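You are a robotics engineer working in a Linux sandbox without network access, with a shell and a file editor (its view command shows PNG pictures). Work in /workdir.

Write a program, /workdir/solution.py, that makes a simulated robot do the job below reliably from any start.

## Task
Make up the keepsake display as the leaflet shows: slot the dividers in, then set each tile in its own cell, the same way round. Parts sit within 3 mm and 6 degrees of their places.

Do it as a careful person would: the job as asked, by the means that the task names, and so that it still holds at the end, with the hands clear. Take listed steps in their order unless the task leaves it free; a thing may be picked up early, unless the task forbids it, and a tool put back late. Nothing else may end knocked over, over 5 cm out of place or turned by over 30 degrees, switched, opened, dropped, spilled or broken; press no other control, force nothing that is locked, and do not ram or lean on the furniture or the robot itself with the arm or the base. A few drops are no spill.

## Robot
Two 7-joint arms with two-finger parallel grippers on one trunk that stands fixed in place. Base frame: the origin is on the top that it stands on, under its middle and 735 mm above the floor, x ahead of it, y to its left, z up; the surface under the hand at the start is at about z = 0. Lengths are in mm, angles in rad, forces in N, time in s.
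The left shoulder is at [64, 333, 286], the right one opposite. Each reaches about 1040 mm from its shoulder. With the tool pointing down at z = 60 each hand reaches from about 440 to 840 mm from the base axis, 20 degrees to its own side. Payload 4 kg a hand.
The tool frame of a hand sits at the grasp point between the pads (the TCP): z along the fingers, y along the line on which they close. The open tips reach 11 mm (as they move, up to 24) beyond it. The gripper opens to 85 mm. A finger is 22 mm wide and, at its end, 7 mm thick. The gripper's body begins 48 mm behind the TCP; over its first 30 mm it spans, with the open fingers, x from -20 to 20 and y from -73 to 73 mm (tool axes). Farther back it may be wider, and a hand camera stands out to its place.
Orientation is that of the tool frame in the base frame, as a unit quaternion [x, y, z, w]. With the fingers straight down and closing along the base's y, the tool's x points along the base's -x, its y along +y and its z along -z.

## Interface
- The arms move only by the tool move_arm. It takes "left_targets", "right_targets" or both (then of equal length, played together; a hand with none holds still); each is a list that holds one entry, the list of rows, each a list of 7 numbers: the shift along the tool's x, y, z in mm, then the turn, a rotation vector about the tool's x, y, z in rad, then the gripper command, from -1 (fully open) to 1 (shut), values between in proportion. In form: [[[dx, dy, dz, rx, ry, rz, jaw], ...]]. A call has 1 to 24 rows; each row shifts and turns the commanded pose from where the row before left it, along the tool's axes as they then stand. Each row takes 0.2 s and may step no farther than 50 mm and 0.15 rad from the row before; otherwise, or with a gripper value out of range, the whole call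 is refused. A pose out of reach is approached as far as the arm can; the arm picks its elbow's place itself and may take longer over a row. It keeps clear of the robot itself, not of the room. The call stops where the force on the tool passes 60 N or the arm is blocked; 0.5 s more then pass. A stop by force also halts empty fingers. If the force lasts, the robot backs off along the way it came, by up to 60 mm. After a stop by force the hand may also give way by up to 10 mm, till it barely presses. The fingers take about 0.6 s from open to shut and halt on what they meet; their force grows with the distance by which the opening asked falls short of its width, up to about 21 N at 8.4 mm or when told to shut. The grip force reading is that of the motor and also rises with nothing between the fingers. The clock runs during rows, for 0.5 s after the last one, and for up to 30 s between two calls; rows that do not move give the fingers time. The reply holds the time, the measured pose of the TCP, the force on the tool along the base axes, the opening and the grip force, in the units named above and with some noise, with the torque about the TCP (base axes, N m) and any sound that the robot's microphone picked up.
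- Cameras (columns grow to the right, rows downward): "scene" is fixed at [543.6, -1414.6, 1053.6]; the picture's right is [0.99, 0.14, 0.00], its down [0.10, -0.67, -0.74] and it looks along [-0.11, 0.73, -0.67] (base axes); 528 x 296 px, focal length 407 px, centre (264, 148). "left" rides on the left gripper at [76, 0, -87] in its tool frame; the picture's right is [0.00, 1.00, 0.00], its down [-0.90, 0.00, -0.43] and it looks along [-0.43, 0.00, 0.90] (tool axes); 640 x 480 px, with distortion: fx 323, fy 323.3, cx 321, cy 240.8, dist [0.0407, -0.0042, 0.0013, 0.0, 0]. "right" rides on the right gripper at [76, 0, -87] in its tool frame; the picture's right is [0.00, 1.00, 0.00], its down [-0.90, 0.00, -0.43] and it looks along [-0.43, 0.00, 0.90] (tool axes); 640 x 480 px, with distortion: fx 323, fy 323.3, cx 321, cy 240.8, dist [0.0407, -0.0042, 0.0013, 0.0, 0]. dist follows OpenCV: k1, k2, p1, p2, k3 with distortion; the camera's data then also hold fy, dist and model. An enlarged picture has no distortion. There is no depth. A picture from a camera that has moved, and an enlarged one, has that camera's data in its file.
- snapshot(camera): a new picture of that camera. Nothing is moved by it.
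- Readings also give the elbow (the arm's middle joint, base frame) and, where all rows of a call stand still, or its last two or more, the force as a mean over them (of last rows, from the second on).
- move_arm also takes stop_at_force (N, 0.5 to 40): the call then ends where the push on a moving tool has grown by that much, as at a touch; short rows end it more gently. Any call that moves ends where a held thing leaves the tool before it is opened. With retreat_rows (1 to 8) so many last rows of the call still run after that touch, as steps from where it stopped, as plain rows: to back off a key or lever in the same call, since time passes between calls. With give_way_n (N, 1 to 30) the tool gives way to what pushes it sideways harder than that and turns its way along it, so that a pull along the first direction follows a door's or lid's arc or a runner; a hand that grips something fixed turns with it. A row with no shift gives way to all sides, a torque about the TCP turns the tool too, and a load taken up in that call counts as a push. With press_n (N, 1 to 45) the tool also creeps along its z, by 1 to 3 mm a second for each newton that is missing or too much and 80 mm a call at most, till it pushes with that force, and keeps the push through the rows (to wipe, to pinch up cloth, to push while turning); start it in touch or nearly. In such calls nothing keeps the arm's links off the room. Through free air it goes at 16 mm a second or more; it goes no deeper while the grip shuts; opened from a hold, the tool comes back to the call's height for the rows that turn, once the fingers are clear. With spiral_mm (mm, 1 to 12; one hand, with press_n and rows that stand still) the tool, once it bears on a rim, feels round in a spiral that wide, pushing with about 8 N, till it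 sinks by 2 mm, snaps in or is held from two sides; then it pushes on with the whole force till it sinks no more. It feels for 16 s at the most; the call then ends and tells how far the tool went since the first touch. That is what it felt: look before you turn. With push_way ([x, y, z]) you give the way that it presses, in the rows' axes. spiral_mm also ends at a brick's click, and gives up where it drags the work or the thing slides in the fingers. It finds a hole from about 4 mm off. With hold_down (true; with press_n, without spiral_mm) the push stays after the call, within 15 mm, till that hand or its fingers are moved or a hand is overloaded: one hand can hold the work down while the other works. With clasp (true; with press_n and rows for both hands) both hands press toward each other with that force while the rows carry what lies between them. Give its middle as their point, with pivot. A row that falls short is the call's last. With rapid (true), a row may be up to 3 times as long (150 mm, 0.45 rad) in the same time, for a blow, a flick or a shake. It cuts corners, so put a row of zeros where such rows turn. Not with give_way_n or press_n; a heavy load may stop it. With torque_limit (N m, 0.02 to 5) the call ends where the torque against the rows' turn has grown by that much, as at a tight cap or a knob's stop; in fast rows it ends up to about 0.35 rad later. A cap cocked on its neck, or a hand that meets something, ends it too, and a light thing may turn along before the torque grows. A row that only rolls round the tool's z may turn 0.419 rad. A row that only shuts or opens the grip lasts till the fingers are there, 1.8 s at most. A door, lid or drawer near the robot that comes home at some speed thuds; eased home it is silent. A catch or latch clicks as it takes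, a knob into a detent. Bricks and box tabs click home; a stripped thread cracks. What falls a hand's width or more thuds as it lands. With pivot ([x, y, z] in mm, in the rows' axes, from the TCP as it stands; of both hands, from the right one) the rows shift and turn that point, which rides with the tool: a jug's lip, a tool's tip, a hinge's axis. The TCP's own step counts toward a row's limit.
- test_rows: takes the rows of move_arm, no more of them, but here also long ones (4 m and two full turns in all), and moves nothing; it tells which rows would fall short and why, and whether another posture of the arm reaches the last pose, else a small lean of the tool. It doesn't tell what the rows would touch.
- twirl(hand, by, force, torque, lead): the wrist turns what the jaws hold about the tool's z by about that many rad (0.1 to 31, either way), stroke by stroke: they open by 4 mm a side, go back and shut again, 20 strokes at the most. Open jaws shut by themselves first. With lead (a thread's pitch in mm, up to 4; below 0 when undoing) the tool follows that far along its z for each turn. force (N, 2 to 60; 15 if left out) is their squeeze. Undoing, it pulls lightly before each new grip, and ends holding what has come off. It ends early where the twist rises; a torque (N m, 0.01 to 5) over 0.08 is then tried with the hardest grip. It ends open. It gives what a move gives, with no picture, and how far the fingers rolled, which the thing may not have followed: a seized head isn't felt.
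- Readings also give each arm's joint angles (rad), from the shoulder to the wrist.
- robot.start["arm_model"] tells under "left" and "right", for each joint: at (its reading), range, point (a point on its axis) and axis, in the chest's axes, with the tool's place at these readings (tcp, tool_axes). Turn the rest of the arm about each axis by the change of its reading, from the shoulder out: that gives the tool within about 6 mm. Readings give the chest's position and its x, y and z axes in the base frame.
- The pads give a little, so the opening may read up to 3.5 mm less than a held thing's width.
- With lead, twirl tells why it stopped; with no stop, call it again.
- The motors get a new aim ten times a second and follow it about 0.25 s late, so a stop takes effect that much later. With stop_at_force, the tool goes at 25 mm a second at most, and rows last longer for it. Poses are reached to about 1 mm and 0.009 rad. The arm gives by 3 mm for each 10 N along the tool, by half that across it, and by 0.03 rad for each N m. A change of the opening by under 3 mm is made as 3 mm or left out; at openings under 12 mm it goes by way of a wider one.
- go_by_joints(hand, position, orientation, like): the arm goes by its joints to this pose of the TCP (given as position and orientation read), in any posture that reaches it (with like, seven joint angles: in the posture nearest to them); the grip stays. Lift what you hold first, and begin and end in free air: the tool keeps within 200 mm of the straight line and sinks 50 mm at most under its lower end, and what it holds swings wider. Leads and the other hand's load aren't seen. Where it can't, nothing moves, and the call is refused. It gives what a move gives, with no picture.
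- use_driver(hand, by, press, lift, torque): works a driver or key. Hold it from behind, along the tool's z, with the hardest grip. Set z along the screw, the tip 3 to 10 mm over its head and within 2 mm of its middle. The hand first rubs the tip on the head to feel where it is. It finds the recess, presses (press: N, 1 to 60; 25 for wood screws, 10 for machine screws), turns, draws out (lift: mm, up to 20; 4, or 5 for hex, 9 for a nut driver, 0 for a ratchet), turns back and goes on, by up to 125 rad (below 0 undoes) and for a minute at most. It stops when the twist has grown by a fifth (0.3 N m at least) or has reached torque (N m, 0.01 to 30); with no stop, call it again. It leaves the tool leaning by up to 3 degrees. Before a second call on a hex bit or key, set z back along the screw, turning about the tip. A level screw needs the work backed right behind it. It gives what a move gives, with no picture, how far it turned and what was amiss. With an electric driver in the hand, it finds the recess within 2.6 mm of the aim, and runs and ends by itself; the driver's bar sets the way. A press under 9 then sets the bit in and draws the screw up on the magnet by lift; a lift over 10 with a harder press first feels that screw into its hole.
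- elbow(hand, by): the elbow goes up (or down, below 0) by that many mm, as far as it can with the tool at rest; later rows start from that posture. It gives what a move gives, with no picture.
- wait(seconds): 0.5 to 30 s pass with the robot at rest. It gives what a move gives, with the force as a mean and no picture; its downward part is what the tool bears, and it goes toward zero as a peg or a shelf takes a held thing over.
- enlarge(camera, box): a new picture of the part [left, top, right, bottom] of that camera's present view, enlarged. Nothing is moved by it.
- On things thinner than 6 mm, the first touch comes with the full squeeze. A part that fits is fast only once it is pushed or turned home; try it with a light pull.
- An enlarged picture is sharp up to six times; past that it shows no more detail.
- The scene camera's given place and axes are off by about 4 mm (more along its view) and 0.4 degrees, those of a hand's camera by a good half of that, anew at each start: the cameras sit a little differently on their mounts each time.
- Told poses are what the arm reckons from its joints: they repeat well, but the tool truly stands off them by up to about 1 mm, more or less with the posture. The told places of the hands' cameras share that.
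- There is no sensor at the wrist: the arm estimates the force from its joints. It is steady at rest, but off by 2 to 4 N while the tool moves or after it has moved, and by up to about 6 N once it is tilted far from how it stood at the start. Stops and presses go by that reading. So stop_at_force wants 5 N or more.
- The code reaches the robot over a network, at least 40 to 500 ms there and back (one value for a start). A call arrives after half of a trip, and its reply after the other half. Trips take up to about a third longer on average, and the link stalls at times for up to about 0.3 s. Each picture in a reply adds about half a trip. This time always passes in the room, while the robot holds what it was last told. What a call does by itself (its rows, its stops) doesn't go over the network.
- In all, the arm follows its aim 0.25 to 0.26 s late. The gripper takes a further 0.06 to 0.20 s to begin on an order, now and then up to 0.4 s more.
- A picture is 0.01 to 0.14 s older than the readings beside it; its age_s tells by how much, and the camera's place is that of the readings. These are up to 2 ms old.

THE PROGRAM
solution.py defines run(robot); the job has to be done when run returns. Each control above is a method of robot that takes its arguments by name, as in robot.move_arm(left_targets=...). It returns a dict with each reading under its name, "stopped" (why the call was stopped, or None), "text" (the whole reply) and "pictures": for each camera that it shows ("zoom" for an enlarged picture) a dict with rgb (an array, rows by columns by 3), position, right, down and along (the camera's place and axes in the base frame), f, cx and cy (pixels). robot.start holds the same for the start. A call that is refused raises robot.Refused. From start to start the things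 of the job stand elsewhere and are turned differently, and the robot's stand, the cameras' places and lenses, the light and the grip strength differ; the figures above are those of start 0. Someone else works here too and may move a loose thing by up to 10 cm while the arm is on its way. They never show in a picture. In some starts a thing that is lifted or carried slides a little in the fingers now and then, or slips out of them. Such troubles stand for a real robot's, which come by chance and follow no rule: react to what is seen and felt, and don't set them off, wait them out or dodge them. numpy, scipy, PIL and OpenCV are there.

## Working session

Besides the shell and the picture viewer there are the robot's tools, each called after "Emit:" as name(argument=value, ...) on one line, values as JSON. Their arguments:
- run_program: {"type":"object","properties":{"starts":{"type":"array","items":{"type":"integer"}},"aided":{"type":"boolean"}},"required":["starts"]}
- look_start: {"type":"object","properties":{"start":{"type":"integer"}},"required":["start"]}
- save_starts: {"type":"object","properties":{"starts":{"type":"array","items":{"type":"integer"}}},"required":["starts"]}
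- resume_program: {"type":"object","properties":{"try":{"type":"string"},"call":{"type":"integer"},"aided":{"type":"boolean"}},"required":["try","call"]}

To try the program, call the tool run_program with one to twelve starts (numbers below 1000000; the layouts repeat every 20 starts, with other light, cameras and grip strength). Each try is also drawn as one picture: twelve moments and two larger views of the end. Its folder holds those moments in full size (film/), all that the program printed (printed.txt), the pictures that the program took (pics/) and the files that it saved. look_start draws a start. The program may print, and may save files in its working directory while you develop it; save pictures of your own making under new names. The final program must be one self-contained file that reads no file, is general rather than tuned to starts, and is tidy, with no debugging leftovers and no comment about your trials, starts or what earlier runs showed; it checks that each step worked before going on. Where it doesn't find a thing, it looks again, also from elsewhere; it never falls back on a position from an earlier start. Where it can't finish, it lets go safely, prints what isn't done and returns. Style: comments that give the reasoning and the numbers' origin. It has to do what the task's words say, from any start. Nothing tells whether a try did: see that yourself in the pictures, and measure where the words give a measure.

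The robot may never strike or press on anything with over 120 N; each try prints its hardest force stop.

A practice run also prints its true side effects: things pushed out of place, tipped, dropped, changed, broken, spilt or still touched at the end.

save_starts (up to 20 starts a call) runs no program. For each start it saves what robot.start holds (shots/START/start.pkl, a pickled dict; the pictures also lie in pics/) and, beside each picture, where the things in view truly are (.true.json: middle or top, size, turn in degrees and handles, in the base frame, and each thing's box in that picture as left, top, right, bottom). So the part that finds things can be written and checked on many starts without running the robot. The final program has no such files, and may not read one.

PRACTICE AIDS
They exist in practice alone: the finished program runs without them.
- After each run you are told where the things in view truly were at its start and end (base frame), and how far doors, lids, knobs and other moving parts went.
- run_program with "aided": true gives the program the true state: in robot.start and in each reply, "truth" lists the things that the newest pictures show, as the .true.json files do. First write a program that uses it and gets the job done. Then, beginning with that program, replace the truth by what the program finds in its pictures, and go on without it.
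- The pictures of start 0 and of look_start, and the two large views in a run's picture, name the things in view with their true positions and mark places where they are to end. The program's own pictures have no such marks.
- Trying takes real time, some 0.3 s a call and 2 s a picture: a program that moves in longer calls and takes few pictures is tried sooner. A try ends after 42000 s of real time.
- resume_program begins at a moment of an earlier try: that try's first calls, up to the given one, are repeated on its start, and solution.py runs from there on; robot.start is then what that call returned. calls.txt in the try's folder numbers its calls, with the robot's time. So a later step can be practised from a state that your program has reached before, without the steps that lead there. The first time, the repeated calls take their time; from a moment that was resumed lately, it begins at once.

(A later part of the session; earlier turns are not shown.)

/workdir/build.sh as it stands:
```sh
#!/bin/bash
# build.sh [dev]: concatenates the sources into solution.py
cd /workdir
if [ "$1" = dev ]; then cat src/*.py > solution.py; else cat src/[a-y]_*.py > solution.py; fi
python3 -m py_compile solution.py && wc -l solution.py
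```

```bash
cd /workdir && sed -n 341,700p src/h_job.py; cat src/z_debug.py
```

```text
        pick = part.pose @ grip.askew
        hand.set_jaws(grip.opening)
        if hand.line_up(backed(pick, 22), [(0, 0, 0)]):
            hand.move(pick, step=3.0, stop_at_force=8)
        if gap(hand.now, pick)[0] > 3:
            raise Lost(f'the fingers met something on the way to the {part.name}')
        if not hand.grasp(grip.width):
            if not (grip.otherwise and hand.grasp(grip.otherwise.width)):
                hand.set_jaws(grip.opening)
                raise Lost(f'the {part.name} is not between the fingers')
            grip = grip.otherwise
        # The pads centre the part between them and set it square to them.
        hand.held, part.pose = shifted(inv(grip.tool), (inv(hand.now) @ pick)[:3, 3] * (1, 0, 1)), None
        hand.move(shifted(hand.aim, (0, 0, 16)), step=6.0)
        if not hand.holding():
            raise Lost(f'the {part.name} has slipped out')
        part.failed.clear()
        return grip

    def let_go(self, hand, part):
        """Open the jaws a little, draw them off the part, and open them fully above it."""
        part.pose, hand.held = hand.now @ hand.held, None
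        hand.set_jaws(hand.opening + RELEASE)
        hand.move(backed(hand.aim, 20), step=8.0)
        hand.move(shifted(hand.aim, (0, 0, 35)), opening=OPEN)

    def put_down(self, hand, part):
        """Set the held part on a free place of the mat, as upright as the arm can hold it.

        A tile is so flat that it comes to stand from a lean of up to 50 degrees. A divider that is held
        upside down is let go at a lean of 25 degrees, well over the 10 from which it lies down flat.
        """
        solids, places, best = self.in_the_way(part), self.free_places(part), (np.inf, None)
        leans, raised = [tipped(hand.held, share) for share in np.linspace(0, 1, 11)], 0.0
        if isinstance(part, Divider) and hand.held[2, 2] > 0.9:
            # The lower finger may then meet the mat 5 mm before the divider does.
            leans, raised = [pose(turn=(np.radians(180 + side), 0, 0)) for side in (-25, 25)], 5.0
        for lean in leans:
            lean = at_height(lean, raised - part.depth - apply(lean, part.corners)[:, 2].min())
            for rank, T in enumerate(places):
                tool = T @ lean @ inv(hand.held)
                cost = rank / 40 + 8 * np.linalg.norm(rotvec(lean)) + 10 * tilt_of(tool) ** 4
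                if cost < best[0]:
                    cost += crowding(clearance(tool, hand.opening + RELEASE, solids), 3.0)
                if cost < best[0]:
                    best = min(best, (cost + hand.chain.strain(tool), tool), key=first_item)
        if best[1] is not None:
            self.travel(hand, shifted(best[1], (0, 0, 25)), apply(hand.held, part.corners))
        hand.move(shifted(hand.aim, (0, 0, -2 - apply(hand.now @ hand.held, part.corners)[:, 2].min())),
                  step=2.5, stop_at_force=6)
        self.let_go(hand, part)
        if part.pose[2, 2] < np.cos(0.1):
            part.fallen = True

    def hand_over(self, giver, part):
        """Pass a divider that is held by its edges to the other hand, which takes it by its faces. Returns that hand.

        They meet high over the free end of the mat, each leaning by 45 degrees.
        """
        taker, best = self.other(giver), (np.inf, None)
        self.park(taker)
        giving = hand_balls(inv(giver.held), giver.opening)
        grips = [(grip.cost + min(5, *[taker.chain.strain(seat @ grip.tool) for seat in self.seats(self.frame, part)]), grip)
                 for grip in grips_of(part) if grip.cost < 0.3 and room_between(hand_balls(grip.tool, 30), giving) > 6]
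        for (cost, grip), *place, yaw in itertools.product(grips, (-260, -180), (50, 130), (130, 210), turns(15, 360)):
            T = self.frame @ flat(*place, yaw) @ tipped(giver.held, 0.5)
            offer, wait = T @ inv(giver.held), backed(T @ grip.tool, 110)
            if cost < best[0]:
                cost += giver.chain.strain(offer)
            if cost < best[0]:
                cost += taker.chain.strain(wait) + taker.chain.strain(T @ grip.tool)
            if cost < best[0]:
                joints = giver.chain.solve(offer)
                room = min(room_to(giver.body(joints), self.scenery), self.room_to_swing(taker, wait, joints))
                best = min(best, (cost + crowding(room - 20, 60), (grip, offer, wait)), key=first_item)
        if best[1] is None:
            raise Trouble(f'there is no place to hand the {part.name} over')
        grip, offer, wait = best[1]
        self.travel(giver, offer, apply(giver.held, part.corners))
        self.straighten(giver)
        if not taker.swing(wait):
            raise Trouble(f'the {taker.side} hand cannot come to the {part.name}')
        T = giver.now @ giver.held
        took = (taker.move(backed(T @ grip.tool, 25), opening=30.0)
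                and taker.move(T @ grip.tool, step=3.0, stop_at_force=8) and taker.grasp(grip.width))
        keeper, leaver = (taker, giver) if took else (giver, taker)
        keeper.held, leaver.held = inv(keeper.now) @ T, None
        leaver.set_jaws(leaver.opening + 2 * RELEASE)
        leaver.move(backed(leaver.aim, 80), step=15.0)
        self.park(leaver)
        if not took:
            raise Trouble(f'the {taker.side} hand did not get the {part.name}')
        return taker

    # ------------------------------------------------------------ putting it in

    def watch(self, hand, part):
        """Bring the idle hand's camera to where it sees the held part from another side.

        The holding hand's own camera tells little of how deep the part hangs or how it tilts.
        """
        helper, T = self.other(hand), hand.now @ hand.held
        middle, points = T[:3, 3], apply(T, part.shape.points)
        fingers = [*hand.solids(), CAMERA_BODY.placed(hand.now @ hand.camera)]
        own_sight = unit(apply(hand.now, hand.camera[:3, 3]) - middle)

        def poor_view(eye):
            seen = part.shape.facing(T, eye) & ~np.any([s.hides(points, eye) for s in fingers], 0)
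            return 4 * (1 - seen.mean()) + 3 * max(0.0, own_sight @ unit(eye - middle) - 0.6)

        def awkward(tool):
            return helper.chain.strain(tool) + tilt_of(tool) ** 2 + crowding(self.room_to_swing(helper, tool) - 20, 40)

        best = (np.inf, None)
        camera = helper.now @ helper.camera
        if unit(apply(inv(camera), middle)) @ CLEAR_SIGHT > 0.95:
            best = (poor_view(camera[:3, 3]) + awkward(helper.aim) - 0.6, helper.aim)
        eyes = [middle + (far * np.cos(bearing), far * np.sin(bearing), 250)
                for bearing in np.arange(18) * np.pi / 9 for far in (250, 330)]
        for cost, i in sorted((poor_view(eye), i) for i, eye in enumerate(eyes)):
            for heading in np.arange(8) * np.pi / 4:
                tool = aimed(helper, eyes[i], middle, heading)
                if cost + tilt_of(tool) ** 2 < best[0] and helper.chain.strain(tool) < best[0] - cost:
                    best = min(best, (cost + awkward(tool), tool), key=first_item)
        if best[1] is None or best[1] is not helper.aim and not helper.swing(best[1]):
            raise Trouble(f'there is no place to watch the {part.name} from')

    def both_views(self, hand, part, T, doubt):
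        """Pictures of the part at T from both hands, and the frame as the first of them shows it."""
        helper = self.other(hand)
        corners = apply(T, part.corners)
        body = [s.placed(T, doubt) for s in part.solids]
        own = self.look_at(hand, part, corners, 28 if isinstance(part, Tile) else 12)
        frame = self.see_frame(own.behind(body), hand.frame, 0.4)
        side = self.look_at(helper, part, np.vstack([corners, apply(frame, RIM_CORNERS)]), 5)
        side.blockers += [*hand.solids(), CAMERA_BODY.placed(hand.now @ hand.camera)]
        # The two arms' errors differ; the frame, which both see, ties the side view to this hand.
        side.pose = frame @ inv(self.see_frame(side.behind(body), helper.frame, 1.5)) @ side.pose
        return [view.behind(self.walls(frame, part)) for view in (own, side)], frame

    def sight(self, hand, part, doubt):
        """Measure the held part, which may have slid, and the frame in the same pictures. Returns the frame."""
        if not hand.holding():
            raise Lost(f'the {part.name} has slipped out')
        T, best = hand.now @ hand.held, (None, 0.0)
        views, frame = self.both_views(hand, part, T, doubt)
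        size = np.abs(part.corners).max()
        for slid in (doubt, 3.5, 6.0):
            if best[1] < 0.55:
                seen = fit(part.shape, T, views, freedom(slid, slid, slid / size, slid / size), 3 * slid)
                best = max(best, seen, key=support_of)
        if best[1] < 0.35:
            raise Trouble(f'the {part.name} cannot be seen in the fingers')
        hand.held = inv(hand.now) @ slid_along(part, best, views)[0]
        return frame

    def insert(self, hand, part):
        """Carry the held part to its place, ease it in, let go and look whether it sits."""
        is_tile = isinstance(part, Tile)
        strain, seat = min(((hand.chain.strain(hand.frame @ seat @ inv(hand.held)), seat)
                            for seat in self.seats(np.eye(4), part)), key=first_item)
        if strain == np.inf:
            raise Trouble(f'the {part.name} has to be taken another way')
        rim = part.depth - seat[2, 3]       # how high over its seat the part is when its underside meets the rim
        underside = part.corners[part.corners[:, 2] == -part.depth]
        frame = hand.frame

        def over(height):
            return shifted(frame @ seat, (0, 0, height)) @ inv(hand.held)

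        self.travel(hand, over(rim + 16), apply(hand.held, part.corners))
        self.watch(hand, part)
        for _ in range(5):
            frame = self.sight(hand, part, 3.0)
            hand.move(over(rim + 4), step=6.0, stop_at_force=8)
            frame = self.sight(hand, part, 1.0)
            hand.line_up(over(rim + 2), apply(hand.held, underside))
            went = hand.move(over(rim - 7), step=1.4, stop_at_force=6)
            self.sight(hand, part, 2.0)
            if went and apply(inv(frame) @ hand.now @ hand.held, underside)[:, 2].max() < -2.5:
                break
            hand.move(shifted(hand.aim, (0, 0, 18)), step=5.0)
        else:
            raise Trouble(f'the {part.name} does not go in')
        # A divider is pressed home; a tile is let go just over the floor, or as low as the fingers have room.
        stop = 0.5 if is_tile else -1.0
        while is_tile and stop < rim - 6 and clearance(over(stop), hand.opening + RELEASE, self.walls(frame)) < 1.8:
            stop += 1
        hand.move(shifted(hand.aim, (0, 0, over(stop)[2, 3] - hand.now[2, 3])), step=2.0,
                  stop_at_force=7 if is_tile else 20)
        self.let_go(hand, part)
        views, frame = self.both_views(hand, part, frame @ seat, 1.0)
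        # The board is light and may have been nudged; both hands follow it.
        drift = 0.5 * (frame - hand.frame)[:3, 3] * (1, 1, 0)
        for each in self.hands:
            each.frame = shifted(each.frame, drift)
        if not self.shows_seated(frame, part, views) and self.inspect([part]):
            raise Trouble(f'the {part.name} does not sit right')

    def shows_seated(self, frame, part, views):
        seen, support = fit(part.shape, frame @ part.seat, views, freedom(1, 2, 0.03, 0.02), 4)
        # A divider's notches are looked at as it goes in; later the others cover them.
        right_way = isinstance(part, Divider) and part.seated or oriented(part, seen, views) is seen
        return support > 0.45 and right_way and self.sits(frame, part, seen)

    def inspect(self, parts):
        """Look from several sides whether these parts sit in their places. Returns those that don't."""
        hand = self.nearer(self.frame[:3, 3])
        self.park(self.other(hand))
        self.straighten(hand)
        for views in self.round_the_frame(hand):
            for view in views:
                view.pose = hand.frame @ inv(self.see_frame(view.behind(self.keepsakes()), hand.frame, 1.0)) @ view.pose
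            # Glare may blot out a plate's edges, so a part is given up only if no set of views shows it.
            parts = [part for part in parts if not self.shows_seated(
                hand.frame, part, [view.behind(self.keepsakes(part) + self.walls(hand.frame, part)) for view in views])]
            if not parts:
                break
        for part in parts:
            part.seated, part.fallen = False, True
        return parts

    # ------------------------------------------------------------ the whole job

    def locate(self, part):
        """Find a part and measure it. Returns the hand that looked and its views."""
        if part.pose is None and not part.fallen:
            self.survey([part], part.clues[-1])
            if part.pose is None:
                raise Lost(f'the {part.name} was not found')
            part.fallen = isinstance(part, Divider)     # from above, it looks the same either way up
        if part.pose is not None:
            part.clues.append(part.pose[:3, 3])
            # Within the frame, the walls hide too much of it for one view to do.
            if not part.fallen and (np.abs((inv(self.frame) @ part.pose)[:2, 3]) > FRAME_HALF).any():
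                hand, _ = self.plan(part)
                return hand, [self.measure(hand, part)]
        # The clues are followed in turn, the newest first.
        part.clues.insert(0, part.clues.pop())
        part.pose, part.fallen = None, False
        return self.nearer(part.clues[0]), self.hunt(part, part.clues[0])

    def place(self, part):
        """Get one part into its seat, mending what goes wrong on the way."""
        part.clues, misses = [apply(self.frame, (*place, 0)) for place in LOOKOUTS[3::-1]], 0
        for _ in range(12):
            try:
                hand, views = self.locate(part)
                part.clues.append(part.pose[:3, 3])
                if not self.sits(hand.frame, part, part.pose):
                    hand, grip = self.plan(part, hand)
                    if grip is None:
                        raise Lost(f'the {part.name} is out of reach')
                    grip = self.take(hand, part, grip, views)
                    if grip.purpose == SET_DOWN:
                        raise Trouble(f'the {part.name} has to be turned up first')
                    self.insert(self.hand_over(hand, part) if grip.purpose == HAND_OVER else hand, part)
                part.pose, part.seated = self.frame @ part.seat, True
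                self.frame_shape = frame_shape([divider for divider in self.dividers if divider.seated])
                return
            except Trouble as trouble:
                print(f'Trying again: {trouble}.')
                if isinstance(trouble, Lost):
                    # Every other time, it is looked for as if it had fallen over.
                    misses += 1
                    part.pose, part.fallen = None, misses % 2 == 0
                self.recover(part)

    def recover(self, part):
        """Free the hands and lift them clear."""
        for hand in self.hands:
            if hand.held is not None and hand.holding():
                with contextlib.suppress(Trouble):
                    self.put_down(hand, part)
            if hand.held is not None and not hand.holding():
                part.pose, part.fallen, hand.held = hand.now @ hand.held, True, None
            if hand.held is not None:
                raise Trouble(f'the {part.name} cannot be set down')
            if hand.now[2, 3] < 110:
                hand.move(shifted(hand.aim, (0, 0, 50)))
            hand.set_jaws(OPEN)

    def place_all(self, parts):
        """Put these parts in, in their order, and look them over. True if they all sit."""
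        for _ in range(2):
            for part in parts:
                if not part.seated:
                    self.place(part)
                if not part.seated and isinstance(part, Divider):
                    return False        # the short ones lock over the long ones
            self.inspect([part for part in parts if part.seated])
            if all(part.seated for part in parts):
                return True
        return False

    def work(self):
        for hand in self.hands:
            hand.move(at_height(hand.aim, HIGH))
        for hand in self.hands:
            self.park(hand)
        self.find_frame()
        for hand in self.hands:
            self.calibrate(hand)
            self.park(hand)
        self.survey(self.parts)
        self.holders = [block.placed(d.pose, 1.0) for d in self.dividers if d.pose is not None for block in d.holders]
        if not self.place_all(self.dividers):
            raise Trouble('without all dividers the tiles have no cells')
        self.place_all(self.tiles)

    def finish(self):
        """Let go of whatever is still held, as low as it will go, and take the hands away."""
        for hand in self.hands:
            if hand.holding():
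                hand.move(at_height(hand.aim, 25), step=3.0, stop_at_force=6)
                hand.set_jaws(hand.opening + RELEASE)
                hand.move(shifted(hand.aim, (0, 0, 50)), step=10.0)
        for hand in sorted(self.hands, key=lambda h: -h.now[2, 3]):
            self.park(hand)
        left_over = [part.name for part in self.parts if not part.seated]
        print(f"Not done: {', '.join(left_over)}." if left_over else 'The display is made up.')


def run(robot):
    job = Job(robot)
    try:
        job.work()
    except (Trouble, robot.Refused) as trouble:
        print(f'Giving up: {trouble}.')
    job.finish()


# ======== DEV HOOKS
import pickle as _pk, time as _time, sys as _sys
np.set_printoptions(precision=2, suppress=True, linewidth=200)
_LOG = []
import builtins as _bi, traceback as _tb
_OUT = open('log.txt', 'w')
def _log(*a, **k): _bi.print(*a, file=_OUT, flush=True)
def print(*a): _log('PRINT', *a); _bi.print(*[str(x)[:120] for x in a])
def _p(T): return '%s %s' % (T[:3, 3], np.degrees(rotvec(T)))
_fit0 = fit
def fit(shape, T, views, spread, reach):
    S, s = _fit0(shape, T, views, spread, reach)
    who = _sys._getframe(1).f_code.co_name
    if who not in ('measure_tile', 'see_frame', 'fit_from_afar', 'measure_fallen', 'fitted', '<genexpr>'): _keep(who, T, S, s, views)
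    return S, s
def _keep(who, T, S, s, views):
    _log('   fit', who, [getattr(v, 'n', 0) for v in views], _p(inv(T) @ S), '%.2f' % s)
    _LOG.append(dict(who=who, n=[getattr(v, 'n', 0) for v in views], T0=T, T=S, s=s, poses=[v.pose for v in views], part=_PART[0], bl=[[(b.normals, b.offsets) for b in v.blockers] for v in views]))
_mt0 = measure_tile
def measure_tile(tile, view):
    S, s = _mt0(tile, view); _keep('measure_tile', tile.pose, S, s, [view]); _log('    at', _p(S)); return S, s
_mf0 = measure_fallen
def measure_fallen(part, views, cover, guesses):
    S, s = _mf0(part, views, cover, guesses); _keep('measure_fallen', guesses, S, s, views); _log('    at', _p(S), 'tilt %.0f' % np.degrees(np.arccos(S[2, 2])), 'c%.2f cover' % cover.likeness(S)); return S, s
_hunt0 = Job.hunt
def _hunt(self, part, near):
    _LOG.append(dict(hunt=part.name, near=near, first=_N[0] + 1, others=[apply(o.pose, o.corners) for o in self.parts if o.pose is not None]))
    return _hunt0(self, part, near)
Job.hunt = _hunt
_wr0 = way_round
def way_round(*a):
    w = _wr0(*a); _log('    way %s %.3f' % (a[0][0], w)); return w
_sa0 = slid_along
def slid_along(part, f, views):
    r = _sa0(part, f, views)
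    if r is not f: _log('PRINT slid along', (inv(f[0]) @ r[0])[:3, 3], '%.2f -> %.2f' % (f[1], r[1]))
    return r
_nc0 = notch_contrast
def notch_contrast(*a):
    w = _nc0(*a); _log('    notch %.2f' % w); return w
_ss0 = Job.shows_seated
def _ss(self, frame, part, views):
    old, _PART[0] = _PART[0], part.name; r = _ss0(self, frame, part, views); _PART[0] = old
    if not r: _log('PRINT NOT SEATED', part.name, len(views))
    return r
Job.shows_seated = _ss
_fm0 = fit_with_mount
def fit_with_mount(*a):
    r = _fm0(*a); _log('  calib', _p(r[0]), _p(r[1]), '%.2f' % r[2]); return r
_find0 = Chart.find
def _find(self, cues, *a, **k):
    r = _find0(self, cues, *a, **k)
    if _sys._getframe(1).f_code.co_name != 'measure_tile': _log('    find', cues[0].colours, *['%.2f %s %.0f |' % (s, T[:2, 3].round(), np.degrees(yaw_of(T))) for s, T in r])
    return r
Chart.find = _find
_sf0 = Job.see_frame
def _sf(self, view, frame, *a):
    r = _sf0(self, view, frame, *a); _log('      frame', view.n, _p(inv(frame) @ r)); return r
Job.see_frame = _sf
_N = [0]; _PART = ['frame']
_pic0 = Hand.picture
def _picture(self, *a, **k):
    v = _pic0(self, *a, **k); _N[0] += 1; v.n = _N[0]
    _LOG.append(dict(pic=v.n, rgb=cv2.imencode('.jpg', v.image.astype(np.uint8), [1, 97, cv2.IMWRITE_JPEG_SAMPLING_FACTOR, cv2.IMWRITE_JPEG_SAMPLING_FACTOR_444])[1], told=v.told, focal=v.focal, centre=v.centre, lens=v.lens, pose=v.pose, tool=self.now, opening=self.opening, balance=v.balance))
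    return v
Hand.picture = _picture
_send0 = Hand.send
def _send(self, rows, **o):
    _send0(self, rows, **o)
    extra = [l for l in self.text.split('\n') if not l.startswith(('left', 'right', 'chest', 'clock'))]
    _log('    mv', self.side[0], len(rows), self.now[:3, 3], 'e', self.now[:3, 3] - self.aim[:3, 3], '%.1f' % (1000 * gap(self.now, self.aim)[1]), 'F', self.force, 'op', self.opening, self.grip_force, o or '', self.stopped or '', extra or '')
Hand.send = _send
_plan0 = Job.plan
def _plan(self, part, preferred=None):
    h, g = _plan0(self, part, preferred)
    if preferred: _log('  plan', h.side, g and ('FSE'[g.purpose], round(float(g.width), 1), round(float(g.cost), 2), 'tool tilt %.0f' % np.degrees(tilt_of(part.pose @ g.askew))))
    return h, g
Job.plan = _plan
_lg0 = Job.let_go
def _lg(self, hand, part):
    _lg0(self, hand, part); _log('  let go', _p(part.pose), 'tilt %.0f' % np.degrees(np.arccos(part.pose[2, 2])))
Job.let_go = _lg
_place0 = Job.place
def _place(self, part):
    _PART[0] = part.name; _log('==', part.name, 'real %.0f' % (_time.time() - _T0))
    return _place0(self, part)
Job.place = _place
_swing0 = Hand.swing
def _swing(self, T):
    ok = _swing0(self, T); _log('    swing', self.side[0], ok, T[:3, 3], self.now[:3, 3] - T[:3, 3], 'tilt %.0f' % np.degrees(tilt_of(T)), self.stopped or '')
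    return ok
Hand.swing = _swing
_T0 = _time.time()
_run0 = run
def run(robot):
    try: _run0(robot)
    except Exception as e: _bi.print('EXC', repr(e)[:100]); _log(_tb.format_exc())
    finally: _pk.dump(_LOG, open('log.pkl', 'wb')); _log('real %.0f' % (_time.time() - _T0))
```

```bash
cd /workdir && grep -n -B12 -A12 "NOT SEATED" runs/022_start8/log.txt | cut -c1-220; cat ed.py ld.sh lg.sh
```

```text
367-   fit shows_seated [78, 79] [-0.28  0.44  0.02] [ 0.06 -0.04  0.03] 0.76
368-    notch 0.02
369-    notch 0.00
370-    mv l 1 [ 301.4 -238.3  285.1] e [ 0.14  0.1  -0.26] 5.6 F [1.5 0.3 1.7] op 85.2 0.0   
371-    swing l True [274.49 150.02 340.  ] [-0.29 -0.42 -0.2 ] tilt 0 
372-    mv r 2 [ 376.5 -317.3  151.4] e [0.39 0.83 0.3 ] 2.7 F [0.7 0.8 1.6] op 85.2 0.0   
373-    mv r 8 [ 365.3 -300.8  150.7] e [-0.36  0.04 -0.4 ] 6.0 F [ 0.1  1.  -0.1] op 85.2 0.1   
374-    mv r 8 [ 374.9 -283.3  150.5] e [-0.52 -0.15 -0.6 ] 2.7 F [ 0.3 -1.3  0.5] op 85.2 0.1   
375-      frame 80 [-0.01  0.22  0.05] [0.03 0.02 0.02]
376-      frame 81 [-0.09  0.29 -0.01] [ 0.06 -0.   -0.02]
377-      frame 82 [-0.    0.07 -0.13] [ 0.11 -0.04 -0.03]
378-   fit shows_seated [80, 81, 82] [-0.06 -0.07 -0.01] [ 7.41 -0.06 -0.06] 0.72
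379:PRINT NOT SEATED long divider 3
380-   fit shows_seated [80, 81, 82] [-0.03 -0.03 -0.05] [-0.81 -0.02 -0.04] 0.75
381-   fit shows_seated [80, 81, 82] [ 0.18 -0.34 -0.03] [-0.   -0.11  0.  ] 0.73
382-   fit shows_seated [80, 81, 82] [-0.28  0.25 -0.06] [ 0.35 -0.1   0.05] 0.80
383-    mv r 8 [ 395.4 -282.2  181.3] e [-0.22  0.55  0.2 ] 4.9 F [ 0.1 -0.1  0.5] op 85.2 0.0   
384-    mv r 24 [ 396.3 -311.5  181. ] e [-0.16 -0.75 -0.1 ] 2.0 F [1.  1.1 1.5] op 85.2 0.1   
385-    mv r 6 [ 396.  -318.3  180.9] e [-0.31 -0.57 -0.2 ] 2.7 F [ 2.4 -0.7  0.6] op 85.2 0.1   
386-    mv r 8 [ 375.4 -319.4  180.7] e [-0.71 -1.27 -0.4 ] 2.6 F [ 1.3 -0.1  0.2] op 85.2 0.1   
387-      frame 83 [-0.07 -0.19  0.  ] [0.08 0.02 0.01]
388-      frame 84 [-0.24 -0.3   0.1 ] [ 0.03  0.07 -0.  ]
389-      frame 85 [-0.14  0.1  -0.01] [ 0.03  0.01 -0.  ]
390-   fit shows_seated [83, 84, 85] [-0.02 -0.08 -0.04] [-0.54  0.03 -0.06] 0.78
391-    mv r 1 [ 375.8 -318.9  199.8] e [-0.31 -0.77 -0.2 ] 2.0 F [0.  0.7 0.1] op 85.2 0.1   
def sub(path, pairs):
    s=open(path).read()
    for a,b in pairs:
        assert s.count(a)==1,(path,s.count(a),a[:70])
        s=s.replace(a,b)
    open(path,'w').write(s)
def between(path, a, b, new):
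    s=open(path).read(); i=s.index(a); j=s.index(b,i) if b else len(s)
    open(path,'w').write(s[:i]+new+s[j:])
#!/bin/bash
for r in runs/$1_start*; do echo "### $r"; ./lg.sh ${r#runs/} | sed -E 's/(the )?(long|short) divider/D/g; s/ \|TRUE [a-zD ]* \[[^]]*\] [-0-9.]+/ T/g; s/tool tilt //g; s/ real [0-9]+//; s/\|PRINT Not done.*//; s/False/F/g; s/True/E/g; s/plan //g; s/\.[0-9]+ ([-0-9]+)\.[0-9]* +([-0-9]+)\.[0-9]* *\]/ \1 \2]/g' | grep "${2:-.}" | cut -c1-1400; done
#!/bin/bash
# compact recovery log
grep -E "^(==|DROP|PRINT|TRUE|    at .*cover|  plan|EXC|Trace|   fit measure_fallen)" runs/$1/log.txt | sed -E 's/ +/ /g; s/PRINT Trying again: /! /; s/ fit measure_fallen (\[[0-9]+).* ([0-9.]+)$/ hunt \1] s=\2/; s/ cover.*//; s/^ at (\[[^]]*\]) \[[^]]*\]/ at \1/; s/the (left|right) hand did not arrive \(test drop.*/dropped/' | grep -v "^TRUE.*21.0\] -45.0 0$" | grep -v "^TRUE.*divider.*26.0\] .* 0$" | grep -v '^DROP' | awk '/^==/{printf "\n%s", $0; next} {printf " |%s", $0} END{print ""}'
```

```bash
cd /workdir && cp -r src src_ctx7a && ./build.sh dev && awk 'length>120{print FILENAME": "FNR": "length}' src/[a-h]*.py; python3 -m pyflakes --version; python3 -m pycodestyle --version; nproc
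```

```text
2093 solution.py
src/d_vis.py: 54: 127
src/e_kit.py: 29: 122
src/e_kit.py: 130: 122
src/f_find.py: 26: 121
src/h_job.py: 218: 122
src/h_job.py: 244: 121
src/h_job.py: 403: 125
2
python3.13: No module named pyflakes
python3.13: No module named pycodestyle
```

Emit:
run_program(starts=[140,142,149,154,155,157])

```text
start 140: the program ran to its end; ended at 615 s after 423 calls; force stops 0; side effects: none; picture: runs/023_start140/film.png
truly, at the start (base frame, mm): long divider middle [110.0, -187.0, 21.0], turned -45.0 degrees; long divider middle [159.0, -138.0, 21.0], turned -45.0 degrees; short divider middle [209.0, -88.0, 21.0], turned -45.0 degrees; short divider middle [258.0, -39.0, 21.0], turned -45.0 degrees; cotton reel tile middle [361.0, -486.0, 28.0], turned 106.0 degrees; wooden house tile middle [663.0, -426.0, 26.0], turned 29.0 degrees; thimble tile middle [694.0, -494.0, 27.0], turned -40.0 degrees; wooden star tile middle [573.0, -361.0, 26.0], turned -45.0 degrees; holiday photo tile middle [436.0, -597.0, 24.0], turned -16.0 degrees; wooden heart tile middle [563.0, -700.0, 26.0], turned -135.0 degrees; paper rose tile middle [694.0, -616.0, 21.0], turned 55.0 degrees; toy block tile middle [802.0, -493.0, 24.0], turned -48.0 degrees; party cork tile middle [513.0, -488.0, 29.0], turned -6.0 degrees; keepsake display leaflet middle [575.0, -111.0, 133.0], turned -45.0 degrees; keepsake frame middle [385.0, -301.0, 24.0], turned -45.0 degrees; project board middle [385.0, -301.0, 10.0], turned -45.0 degrees
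truly, at the end (base frame, mm): long divider middle [406.0, -280.0, 26.0], turned -45.0 degrees; long divider middle [364.0, -322.0, 26.0], turned -45.0 degrees; short divider middle [358.0, -274.0, 26.0], turned 45.0 degrees; short divider middle [413.0, -328.0, 26.0], turned 45.0 degrees; cotton reel tile middle [377.0, -215.0, 33.0], turned -45.0 degrees; wooden house tile middle [424.0, -262.0, 31.0], turned -45.0 degrees; thimble tile middle [472.0, -309.0, 32.0], turned 135.0 degrees; wooden star tile middle [338.0, -254.0, 31.0], turned -45.0 degrees; holiday photo tile middle [386.0, -301.0, 31.0], turned -45.0 degrees; wooden heart tile middle [433.0, -348.0, 31.0], turned -45.0 degrees; paper rose tile middle [299.0, -292.0, 31.0], turned -46.0 degrees; toy block tile middle [346.0, -340.0, 31.0], turned 135.0 degrees; party cork tile middle [394.0, -386.0, 34.0], turned -45.0 degrees
The display is made up.

start 142: the program ran to its end; ended at 615 s after 428 calls; force stops 0; side effects: none; picture: runs/023_start142/film.png
truly, at the start (base frame, mm): long divider middle [110.0, -187.0, 21.0], turned -45.0 degrees; long divider middle [159.0, -138.0, 21.0], turned -45.0 degrees; short divider middle [209.0, -88.0, 21.0], turned -45.0 degrees; short divider middle [258.0, -39.0, 21.0], turned -45.0 degrees; cotton reel tile middle [291.0, -528.0, 19.0], turned 169.0 degrees; wooden house tile middle [643.0, -431.0, 26.0], turned -45.0 degrees; thimble tile middle [728.0, -520.0, 27.0], turned -143.0 degrees; wooden star tile middle [573.0, -361.0, 26.0], turned -45.0 degrees; holiday photo tile middle [529.0, -668.0, 26.0], turned 16.0 degrees; wooden heart tile middle [611.0, -627.0, 26.0], turned -50.0 degrees; paper rose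 tile middle [742.0, -417.0, 24.0], turned 83.0 degrees; toy block tile middle [549.0, -477.0, 26.0], turned 164.0 degrees; party cork tile middle [497.0, -398.0, 29.0], turned -39.0 degrees; keepsake display leaflet middle [597.0, -119.0, 133.0], turned -45.0 degrees; keepsake frame middle [385.0, -301.0, 24.0], turned -45.0 degrees; project board middle [385.0, -301.0, 10.0], turned -45.0 degrees
truly, at the end (base frame, mm): long divider middle [407.0, -280.0, 26.0], turned -45.0 degrees; long divider middle [365.0, -322.0, 26.0], turned -45.0 degrees; short divider middle [413.0, -329.0, 26.0], turned -135.0 degrees; short divider middle [358.0, -273.0, 26.0], turned 45.0 degrees; cotton reel tile middle [378.0, -214.0, 33.0], turned 135.0 degrees; wooden house tile middle [426.0, -262.0, 31.0], turned -45.0 degrees; thimble tile middle [472.0, -310.0, 32.0], turned -44.0 degrees; wooden star tile middle [339.0, -254.0, 31.0], turned -45.0 degrees; holiday photo tile middle [386.0, -301.0, 31.0], turned -45.0 degrees; wooden heart tile middle [433.0, -349.0, 31.0], turned -45.0 degrees; paper rose tile middle [299.0, -291.0, 31.0], turned -45.0 degrees; toy block tile middle [347.0, -339.0, 31.0], turned 135.0 degrees; party cork tile middle [394.0, -387.0, 34.0], turned -45.0 degrees
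The display is made up.

start 149: the program ran to its end; ended at 809 s after 479 calls; force stops 0; side effects: none; picture: runs/023_start149/film.png
truly, at the start (base frame, mm): short divider middle [209.0, -88.0, 21.0], turned -45.0 degrees; short divider middle [258.0, -39.0, 21.0], turned -45.0 degrees; cotton reel tile middle [355.0, -527.0, 24.0], turned 49.0 degrees; wooden house tile middle [643.0, -431.0, 26.0], turned -45.0 degrees; thimble tile middle [665.0, -600.0, 27.0], turned -60.0 degrees; wooden star tile middle [550.0, -341.0, 26.0], turned -55.0 degrees; holiday photo tile middle [593.0, -677.0, 26.0], turned 71.0 degrees; wooden heart tile middle [320.0, -427.0, 26.0], turned 67.0 degrees; paper rose tile middle [762.0, -457.0, 26.0], turned 115.0 degrees; toy block tile middle [580.0, -495.0, 26.0], turned -45.0 degrees; party cork tile middle [511.0, -446.0, 29.0], turned -35.0 degrees; keepsake display leaflet middle [575.0, -111.0, 133.0], turned -45.0 degrees; keepsake frame middle [385.0, -301.0, 24.0], turned -45.0 degrees; project board middle [385.0, -301.0, 10.0], turned -45.0 degrees
truly, at the end (base frame, mm): long divider middle [365.0, -322.0, 26.0], turned -45.0 degrees; long divider middle [407.0, -280.0, 26.0], turned -45.0 degrees; short divider middle [358.0, -273.0, 26.0], turned 45.0 degrees; short divider middle [413.0, -328.0, 26.0], turned 45.0 degrees; cotton reel tile middle [377.0, -214.0, 33.0], turned 135.0 degrees; wooden house tile middle [425.0, -262.0, 31.0], turned -45.0 degrees; thimble tile middle [473.0, -309.0, 32.0], turned 135.0 degrees; wooden star tile middle [339.0, -253.0, 31.0], turned -45.0 degrees; holiday photo tile middle [385.0, -301.0, 31.0], turned -45.0 degrees; wooden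 heart tile middle [433.0, -348.0, 31.0], turned -45.0 degrees; paper rose tile middle [300.0, -292.0, 31.0], turned -45.0 degrees; toy block tile middle [347.0, -340.0, 31.0], turned -45.0 degrees; party cork tile middle [394.0, -388.0, 34.0], turned -45.0 degrees
Trying again: the left hand did not arrive (stopped in row 6 (left hand): the held thing left the tool; the commanded po
Trying again: the right hand did not arrive (stopped in row 4 (right hand): the held thing left the tool; the commanded 
The display is made up.

start 154: the program ran to its end; ended at 649 s after 429 calls; force stops 0; side effects: none; picture: runs/023_start154/film.png
truly, at the start (base frame, mm): long divider middle [110.0, -187.0, 21.0], turned -45.0 degrees; long divider middle [159.0, -138.0, 21.0], turned -45.0 degrees; short divider middle [209.0, -88.0, 21.0], turned -45.0 degrees; short divider middle [258.0, -39.0, 21.0], turned -45.0 degrees; cotton reel tile middle [378.0, -622.0, 19.0], turned -131.0 degrees; wooden house tile middle [682.0, -404.0, 26.0], turned 57.0 degrees; thimble tile middle [685.0, -618.0, 24.0], turned -29.0 degrees; wooden star tile middle [527.0, -409.0, 26.0], turned 63.0 degrees; holiday photo tile middle [290.0, -437.0, 26.0], turned -7.0 degrees; wooden heart tile middle [515.0, -680.0, 23.0], turned -112.0 degrees; paper rose tile middle [599.0, -583.0, 26.0], turned -149.0 degrees; toy block tile middle [810.0, -481.0, 23.0], turned -168.0 degrees; party cork tile middle [486.0, -500.0, 29.0], turned -85.0 degrees; keepsake display leaflet middle [575.0, -111.0, 133.0], turned -45.0 degrees; keepsake frame middle [385.0, -301.0, 24.0], turned -45.0 degrees; project board middle [385.0, -301.0, 10.0], turned -45.0 degrees
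truly, at the end (base frame, mm): long divider middle [407.0, -279.0, 26.0], turned -45.0 degrees; long divider middle [365.0, -321.0, 26.0], turned -45.0 degrees; short divider middle [413.0, -327.0, 26.0], turned -135.0 degrees; short divider middle [358.0, -272.0, 26.0], turned 45.0 degrees; cotton reel tile middle [376.0, -213.0, 33.0], turned 135.0 degrees; wooden house tile middle [424.0, -261.0, 31.0], turned -45.0 degrees; thimble tile middle [473.0, -308.0, 32.0], turned -45.0 degrees; wooden star tile middle [338.0, -252.0, 31.0], turned -46.0 degrees; holiday photo tile middle [386.0, -299.0, 31.0], turned -45.0 degrees; wooden heart tile middle [433.0, -347.0, 31.0], turned -45.0 degrees; paper rose tile middle [299.0, -291.0, 31.0], turned -45.0 degrees; toy block tile middle [347.0, -339.0, 31.0], turned -45.0 degrees; party cork tile middle [395.0, -386.0, 34.0], turned -44.0 degrees
The display is made up.

start 155: the program ran to its end; ended at 838 s after 528 calls; force stops 0; side effects: none; picture: runs/023_start155/film.png
truly, at the start (base frame, mm): long divider middle [110.0, -187.0, 21.0], turned -45.0 degrees; long divider middle [159.0, -138.0, 21.0], turned -45.0 degrees; short divider middle [209.0, -88.0, 21.0], turned -45.0 degrees; short divider middle [258.0, -39.0, 21.0], turned -45.0 degrees; cotton reel tile middle [431.0, -586.0, 26.0], turned 61.0 degrees; wooden house tile middle [701.0, -392.0, 26.0], turned -78.0 degrees; thimble tile middle [610.0, -590.0, 27.0], turned 137.0 degrees; wooden star tile middle [595.0, -345.0, 26.0], turned -18.0 degrees; holiday photo tile middle [539.0, -540.0, 26.0], turned 89.0 degrees; wooden heart tile middle [225.0, -450.0, 17.0], turned -8.0 degrees; paper rose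 tile middle [791.0, -515.0, 22.0], turned -22.0 degrees; toy block tile middle [613.0, -462.0, 26.0], turned 83.0 degrees; party cork tile middle [507.0, -402.0, 29.0], turned 105.0 degrees; keepsake display leaflet middle [575.0, -111.0, 133.0], turned -45.0 degrees; keepsake frame middle [385.0, -301.0, 24.0], turned -45.0 degrees; project board middle [385.0, -301.0, 10.0], turned -45.0 degrees
truly, at the end (base frame, mm): long divider middle [406.0, -279.0, 26.0], turned -45.0 degrees; long divider middle [364.0, -321.0, 26.0], turned -45.0 degrees; short divider middle [358.0, -272.0, 26.0], turned 45.0 degrees; short divider middle [413.0, -327.0, 26.0], turned -135.0 degrees; cotton reel tile middle [376.0, -214.0, 33.0], turned -46.0 degrees; wooden house tile middle [424.0, -261.0, 31.0], turned -45.0 degrees; thimble tile middle [471.0, -308.0, 32.0], turned 135.0 degrees; wooden star tile middle [338.0, -252.0, 31.0], turned -46.0 degrees; holiday photo tile middle [385.0, -300.0, 31.0], turned -45.0 degrees; wooden heart tile middle [434.0, -347.0, 31.0], turned -45.0 degrees; paper rose tile middle [298.0, -292.0, 31.0], turned -45.0 degrees; toy block tile middle [347.0, -339.0, 31.0], turned 135.0 degrees; party cork tile middle [394.0, -386.0, 34.0], turned -45.0 degrees
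Trying again: the rose does not go in.
Trying again: the cork is not where it was seen.
Trying again: the right hand did not arrive (stopped in row 5 (right hand): the held thing left the tool; the commanded 
The display is made up.

start 157: the program ran to its end; ended at 107 s after 34 calls; force stops 0; side effects: none; picture: runs/023_start157/film.png
truly, at the start (base frame, mm): long divider middle [110.0, -187.0, 21.0], turned -45.0 degrees; long divider middle [159.0, -138.0, 21.0], turned -45.0 degrees; short divider middle [209.0, -88.0, 21.0], turned -45.0 degrees; short divider middle [258.0, -39.0, 21.0], turned -45.0 degrees; cotton reel tile middle [247.0, -471.0, 19.0], turned -27.0 degrees; wooden house tile middle [725.0, -506.0, 26.0], turned -129.0 degrees; thimble tile middle [622.0, -458.0, 27.0], turned 22.0 degrees; wooden star tile middle [605.0, -365.0, 26.0], turned -137.0 degrees; holiday photo tile middle [604.0, -641.0, 26.0], turned 63.0 degrees; wooden heart tile middle [478.0, -655.0, 22.0], turned 32.0 degrees; paper rose tile middle [700.0, -376.0, 23.0], turned 119.0 degrees; toy block tile middle [788.0, -452.0, 22.0], turned -39.0 degrees; party cork tile middle [520.0, -383.0, 29.0], turned 79.0 degrees; keepsake display leaflet middle [575.0, -111.0, 133.0], turned -45.0 degrees; keepsake frame middle [385.0, -301.0, 24.0], turned -45.0 degrees; project board middle [385.0, -301.0, 10.0], turned -45.0 degrees
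truly, at the end (base frame, mm): long divider middle [110.0, -187.0, 21.0], turned -45.0 degrees; long divider middle [159.0, -138.0, 21.0], turned -45.0 degrees; short divider middle [209.0, -88.0, 21.0], turned -45.0 degrees; short divider middle [258.0, -39.0, 21.0], turned -45.0 degrees; cotton reel tile middle [247.0, -471.0, 19.0], turned -27.0 degrees; wooden house tile middle [725.0, -506.0, 26.0], turned -129.0 degrees; thimble tile middle [622.0, -458.0, 27.0], turned 22.0 degrees; wooden star tile middle [605.0, -365.0, 26.0], turned -137.0 degrees; holiday photo tile middle [604.0, -641.0, 26.0], turned 63.0 degrees; wooden heart tile middle [478.0, -655.0, 22.0], turned 32.0 degrees; paper rose tile middle [700.0, -376.0, 23.0], turned 119.0 degrees; toy block tile middle [788.0, -452.0, 22.0], turned -39.0 degrees; party cork tile middle [520.0, -383.0, 29.0], turned 79.0 degrees
Giving up: the frame could not be measured.
Not done: long divider, long divider, short divider, short divider, cotton reel, house, thimble, star, photo, heart, ros
```

```bash
cd /workdir; cut -c1-200 runs/023_start157/log.txt; cat dev.py; cat s17.py
```

```text
    mv l 1 [460.1  -9.5 360.2] e [-0.1  0.1  0.2] 0.0 F [ 0.9 -0.5  0. ] op 85.3 0.1   
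    mv r 1 [ 434.  -542.7  360.5] e [-0.3  0.   0.5] 2.0 F [-0.4 -1.3  0.4] op 85.3 0.0   
    mv l 1 [460.2  -9.5 360.2] e [0.  0.1 0.2] 0.0 F [ 0.8 -0.5  0. ] op 85.3 0.0   
    swing l True [274.39 149.92 340.  ] [ 0.41 -0.22  0.  ] tilt 0 
    mv r 1 [ 434.2 -542.6  360.1] e [-0.1  0.1  0.1] 0.0 F [-0.4 -1.3  0.4] op 85.3 0.1   
    swing r True [ 317.02 -636.52  320.  ] [ 0.08 -0.38  0.3 ] tilt 0 
    find mat 0.57 [ 388. -296.] 132 | 0.55 [ 352. -272.] 132 | 0.54 [ 400. -332.] 138 |
    mv r 11 [ 364.1 -256.6  324.8] e [-0.35 -0.2  -0.13] 4.1 F [0.6 0.5 0.6] op 85.3 0.0   
    find brown pine black 0.57 [ 316. -377.] -36 | 0.55 [ 191. -441.] 75 | 0.54 [ 164. -417.] 66 |
    find white grey 0.72 [ 506. -179.] -44 | 0.38 [ 482. -152.] -50 | 0.35 [ 545. -188.] -36 |
    mv r 1 [ 364.1 -256.6  324.8] e [-0.35 -0.2  -0.13] 3.5 F [0.5 0.5 0.6] op 85.3 0.0   
    swing r True [ 317.02 -636.52  320.  ] [-0.02 -0.28 -0.5 ] tilt 0 
    mv l 15 [ 318.3 -381.   134.5] e [ 0.62 -0.36  0.21] 0.7 F [ 1.6  0.  -0.2] op 85.3 0.1   
    mv l 8 [ 313.4 -380.8  133.6] e [-0.33 -0.24 -0.69] 4.2 F [ 1.3 -1.5  0.3] op 85.3 0.0   
    mv l 12 [ 255.5 -342.2  150. ] e [ 0.21 -0.02 -0.15] 3.6 F [ 1.4 -1.7  2.1] op 85.3 0.0   
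  calib [ 323.15 -368.19   38.01] [  0.03  -0.01 -35.55] [-1.69 -0.15 -2.9 ] [ 0.15 -0.11  0.05] 0.10
    mv l 19 [ 317.6 -380.6  164.4] e [-0.08  0.04  0.11] 5.4 F [ 1.  -1.3 -2.2] op 85.3 0.0   
    mv l 16 [ 341.2 -333.4  201.3] e [ 0.13  0.11 -0.17] 2.2 F [ 0.2 -0.5 -1.3] op 85.3 0.1   
    mv l 24 [ 292.6 -347.1  201.6] e [0.1  0.11 0.13] 4.7 F [ 0.3 -0.8 -1.1] op 85.3 0.1   
    mv l 10 [ 272.3 -351.9  202.1] e [ 0.21 -0.02  0.63] 3.8 F [ 1.  -1.3  0.9] op 85.3 0.1   
  calib [ 325.08 -366.41   37.95] [ -0.02  -0.06 -36.99] [-0.24  0.06 -7.33] [ 0.01 -0.1  -0.07] 0.08
    mv l 16 [ 317.2 -381.4  120.7] e [ 1.5  -0.27  1.41] 4.3 F [ 2.1 -2.3 -0.8] op 85.3 0.0   
    mv l 8 [ 319.7 -379.5  119.5] e [ 0.55 -0.28  0.21] 4.9 F [ 1.9 -0.7 -0.1] op 85.3 0.0   
    mv l 23 [ 255.7 -341.9  134.9] e [ 0.41  0.28 -0.25] 2.0 F [ 2.6 -0.9 -0.4] op 85.3 0.0   
  calib [ 326.73 -365.93   38.  ] [  0.04  -0.07 -37.9 ] [ 2.42  0.58 -2.65] [0.38 0.02 0.02] 0.09
PRINT Giving up: the frame could not be measured.
    mv l 2 [ 255.3 -342.3  200.5] e [ 0.01 -0.12  0.5 ] 3.3 F [0.1 0.  0. ] op 85.3 0.1   
    swing l True [274.39 149.92 340.  ] [ 0.51 -0.42  0.  ] tilt 0 
PRINT Not done: long divider, long divider, short divider, short divider, cotton reel, house, thimble, star, photo, heart, rose, toy block, cork.
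real 123
import pickle, glob, json, sys, time
for f in sorted(glob.glob('/workdir/src/[a-y]_*.py')): exec(compile(open(f).read(), f, 'exec'))
np.set_printoptions(precision=3, suppress=True, linewidth=170)
def overlay(view, items, scale=1):
    im = np.clip(view.image, 0, 255).astype(np.uint8)[:, :, ::-1].copy()
    if scale != 1: im = cv2.resize(im, None, fx=scale, fy=scale, interpolation=cv2.INTER_CUBIC)
    for shape, T in items:
        vis = shape.visible(T, view)
        for p, pa in zip((view.project(apply(T, shape.points[vis])) + .5) * scale - .5, shape.painted[vis]):
            cv2.circle(im, tuple(int(x) for x in np.round(p * 16)), 14, (255, 0, 255) if pa else (0, 255, 0), -1, cv2.LINE_AA, 4)
    return im
def sheet(ims, cols, out='/workdir/v/a.png', sc=1.):
    ims = [cv2.resize(i, None, fx=sc, fy=sc, interpolation=cv2.INTER_AREA) for i in ims]
    h = max(i.shape[0] for i in ims); w = max(i.shape[1] for i in ims); rows = (len(ims) + cols - 1) // cols
    M = np.zeros((rows * h, cols * w, 3), np.uint8)
    for k, i in enumerate(ims): M[k // cols * h:k // cols * h + i.shape[0], k % cols * w:k % cols * w + i.shape[1]] = i
    cv2.imwrite(out, M)
def rectify(view, T, hx, hy, z, res):
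    yy, xx = np.mgrid[hy:-hy - 1e-6:-res, -hx:hx + 1e-6:res]
    return np.clip(view.colours(apply(T, np.stack([xx, yy, xx * 0 + z], -1))), 0, 255).astype(np.uint8)[:, :, ::-1].copy()
def bundle(make, par, T, views, mount, free_mount, widths=(2, 1.2, .8, .5, .3, .25), spread=(5, 5, 5, .1, .1, .1), view_sd=(.3, .0005), fixed=()):
    """fit shape parameters, pose, mount, per-view offsets"""
    names = [k for k in par if k not in fixed]; nv = len(views); par = dict(par)
    off = np.zeros((nv, 6)); tot = np.zeros(6)
    for w in widths:
        for v, o in zip(views, off): v.pose = nudged(v.told @ mount, o)
        sh = make(par); ms = [Marks(sh, T, v, 3 * w + .5) for v in views]
        dP = []
        for k in names:
            s2 = make({**par, k: par[k] + 1e-4}); assert len(s2.points) == len(sh.points), k
            dP.append((s2.points - sh.points) / 1e-4 @ T[:3, :3].T)
        Js = []
        for i, (m, v) in enumerate(zip(ms, views)):
            Rc = v.pose[:3, :3]; J = np.zeros((len(m.index), 12 + 6 * nv + len(names)))
            J[:, :6] = m.by_thing; J[:, 6:9] = m.by_camera[:, :3] @ Rc; J[:, 9:12] = m.by_camera[:, 3:] @ Rc
            J[:, 12 + 6 * i:18 + 6 * i] = m.by_camera
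            for j, d in enumerate(dP): J[:, 12 + 6 * nv + j] = (d[m.index] * m.across).sum(1)
            Js.append(J)
        sd = np.r_[spread, np.array([3, 3, 3, .006, .006, .006]) * (1 if free_mount else 1e-5), np.tile(np.repeat(view_sd, 3), nv), np.full(len(names), 2.)]
        x0 = np.r_[tot, np.zeros(6), off.ravel(), np.zeros(len(names))]; x = np.zeros(len(sd))
        for _ in range(6):
            A = np.diag(1 / sd ** 2); b = -A @ (x0 + x); res = []
            for m, J in zip(ms, Js):
                miss, wt = m.match(J @ x, w); res.append((miss, wt))
                A += (J.T * wt) @ J / w ** 2; b += (J.T * wt) @ miss / w ** 2
            x += np.linalg.solve(A, b)
        T = nudged(T, x[:6]); tot += x[:6]; mount = mount @ pose(x[6:9], x[9:12]); off += x[12:12 + 6 * nv].reshape(nv, 6)
        for j, k in enumerate(names): par[k] += x[12 + 6 * nv + j]
    for v, o in zip(views, off): v.pose = nudged(v.told @ mount, o)
    rms = [(round(float(np.sqrt((wt * mi ** 2).sum() / (wt.sum() + 1e-9))), 3), round(float(wt.mean()), 2) if len(wt) else 0) for mi, wt in res]
    return {k: round(float(v), 2) for k, v in par.items()}, T, mount, off, rms
def load_log(run):
    L = pickle.load(open(f'/workdir/runs/{run}/log.pkl', 'rb'))
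    return {e['pic']: e for e in L if 'pic' in e}, [e for e in L if 'T0' in e]
def log_view(e, pose_=None, bl=(), bal=None):
    v = View.__new__(View); v.image = cv2.imdecode(e['rgb'], 1).astype(np.float32); v.light = 255 * (v.image / 255) ** np.float32(GAMMA)
    v.told, v.pose, v.focal, v.centre, v.lens = e['told'], e['pose'] if pose_ is None else pose_, e['focal'], e['centre'], e['lens']
    v.blockers = [Solid(*b) for b in bl]; v.balance = e['balance'] if 'balance' in e else balance_of(v.light, bal)
    return v
from dev import *
run=sys.argv[1]; ns=[int(x) for x in sys.argv[2:]]
pics,fits=load_log(run); d,t=make_kit(); kit={p.name:p for p in d+t}
ims=[]
for n in ns:
    fs=[f for f in fits if n in f['n']]
    if fs:
        f=fs[-1]; i=f['n'].index(n); v=log_view(pics[n],f['poses'][i],f['bl'][i])
        ims.append(overlay(v,[(kit[f['part']].shape if f['part'] in kit else frame_shape(),f['T'])])); print(n,f['who'],f['part'],round(f['s'],2))
    else: ims.append(overlay(log_view(pics[n]),[]))
sheet(ims,2)
```

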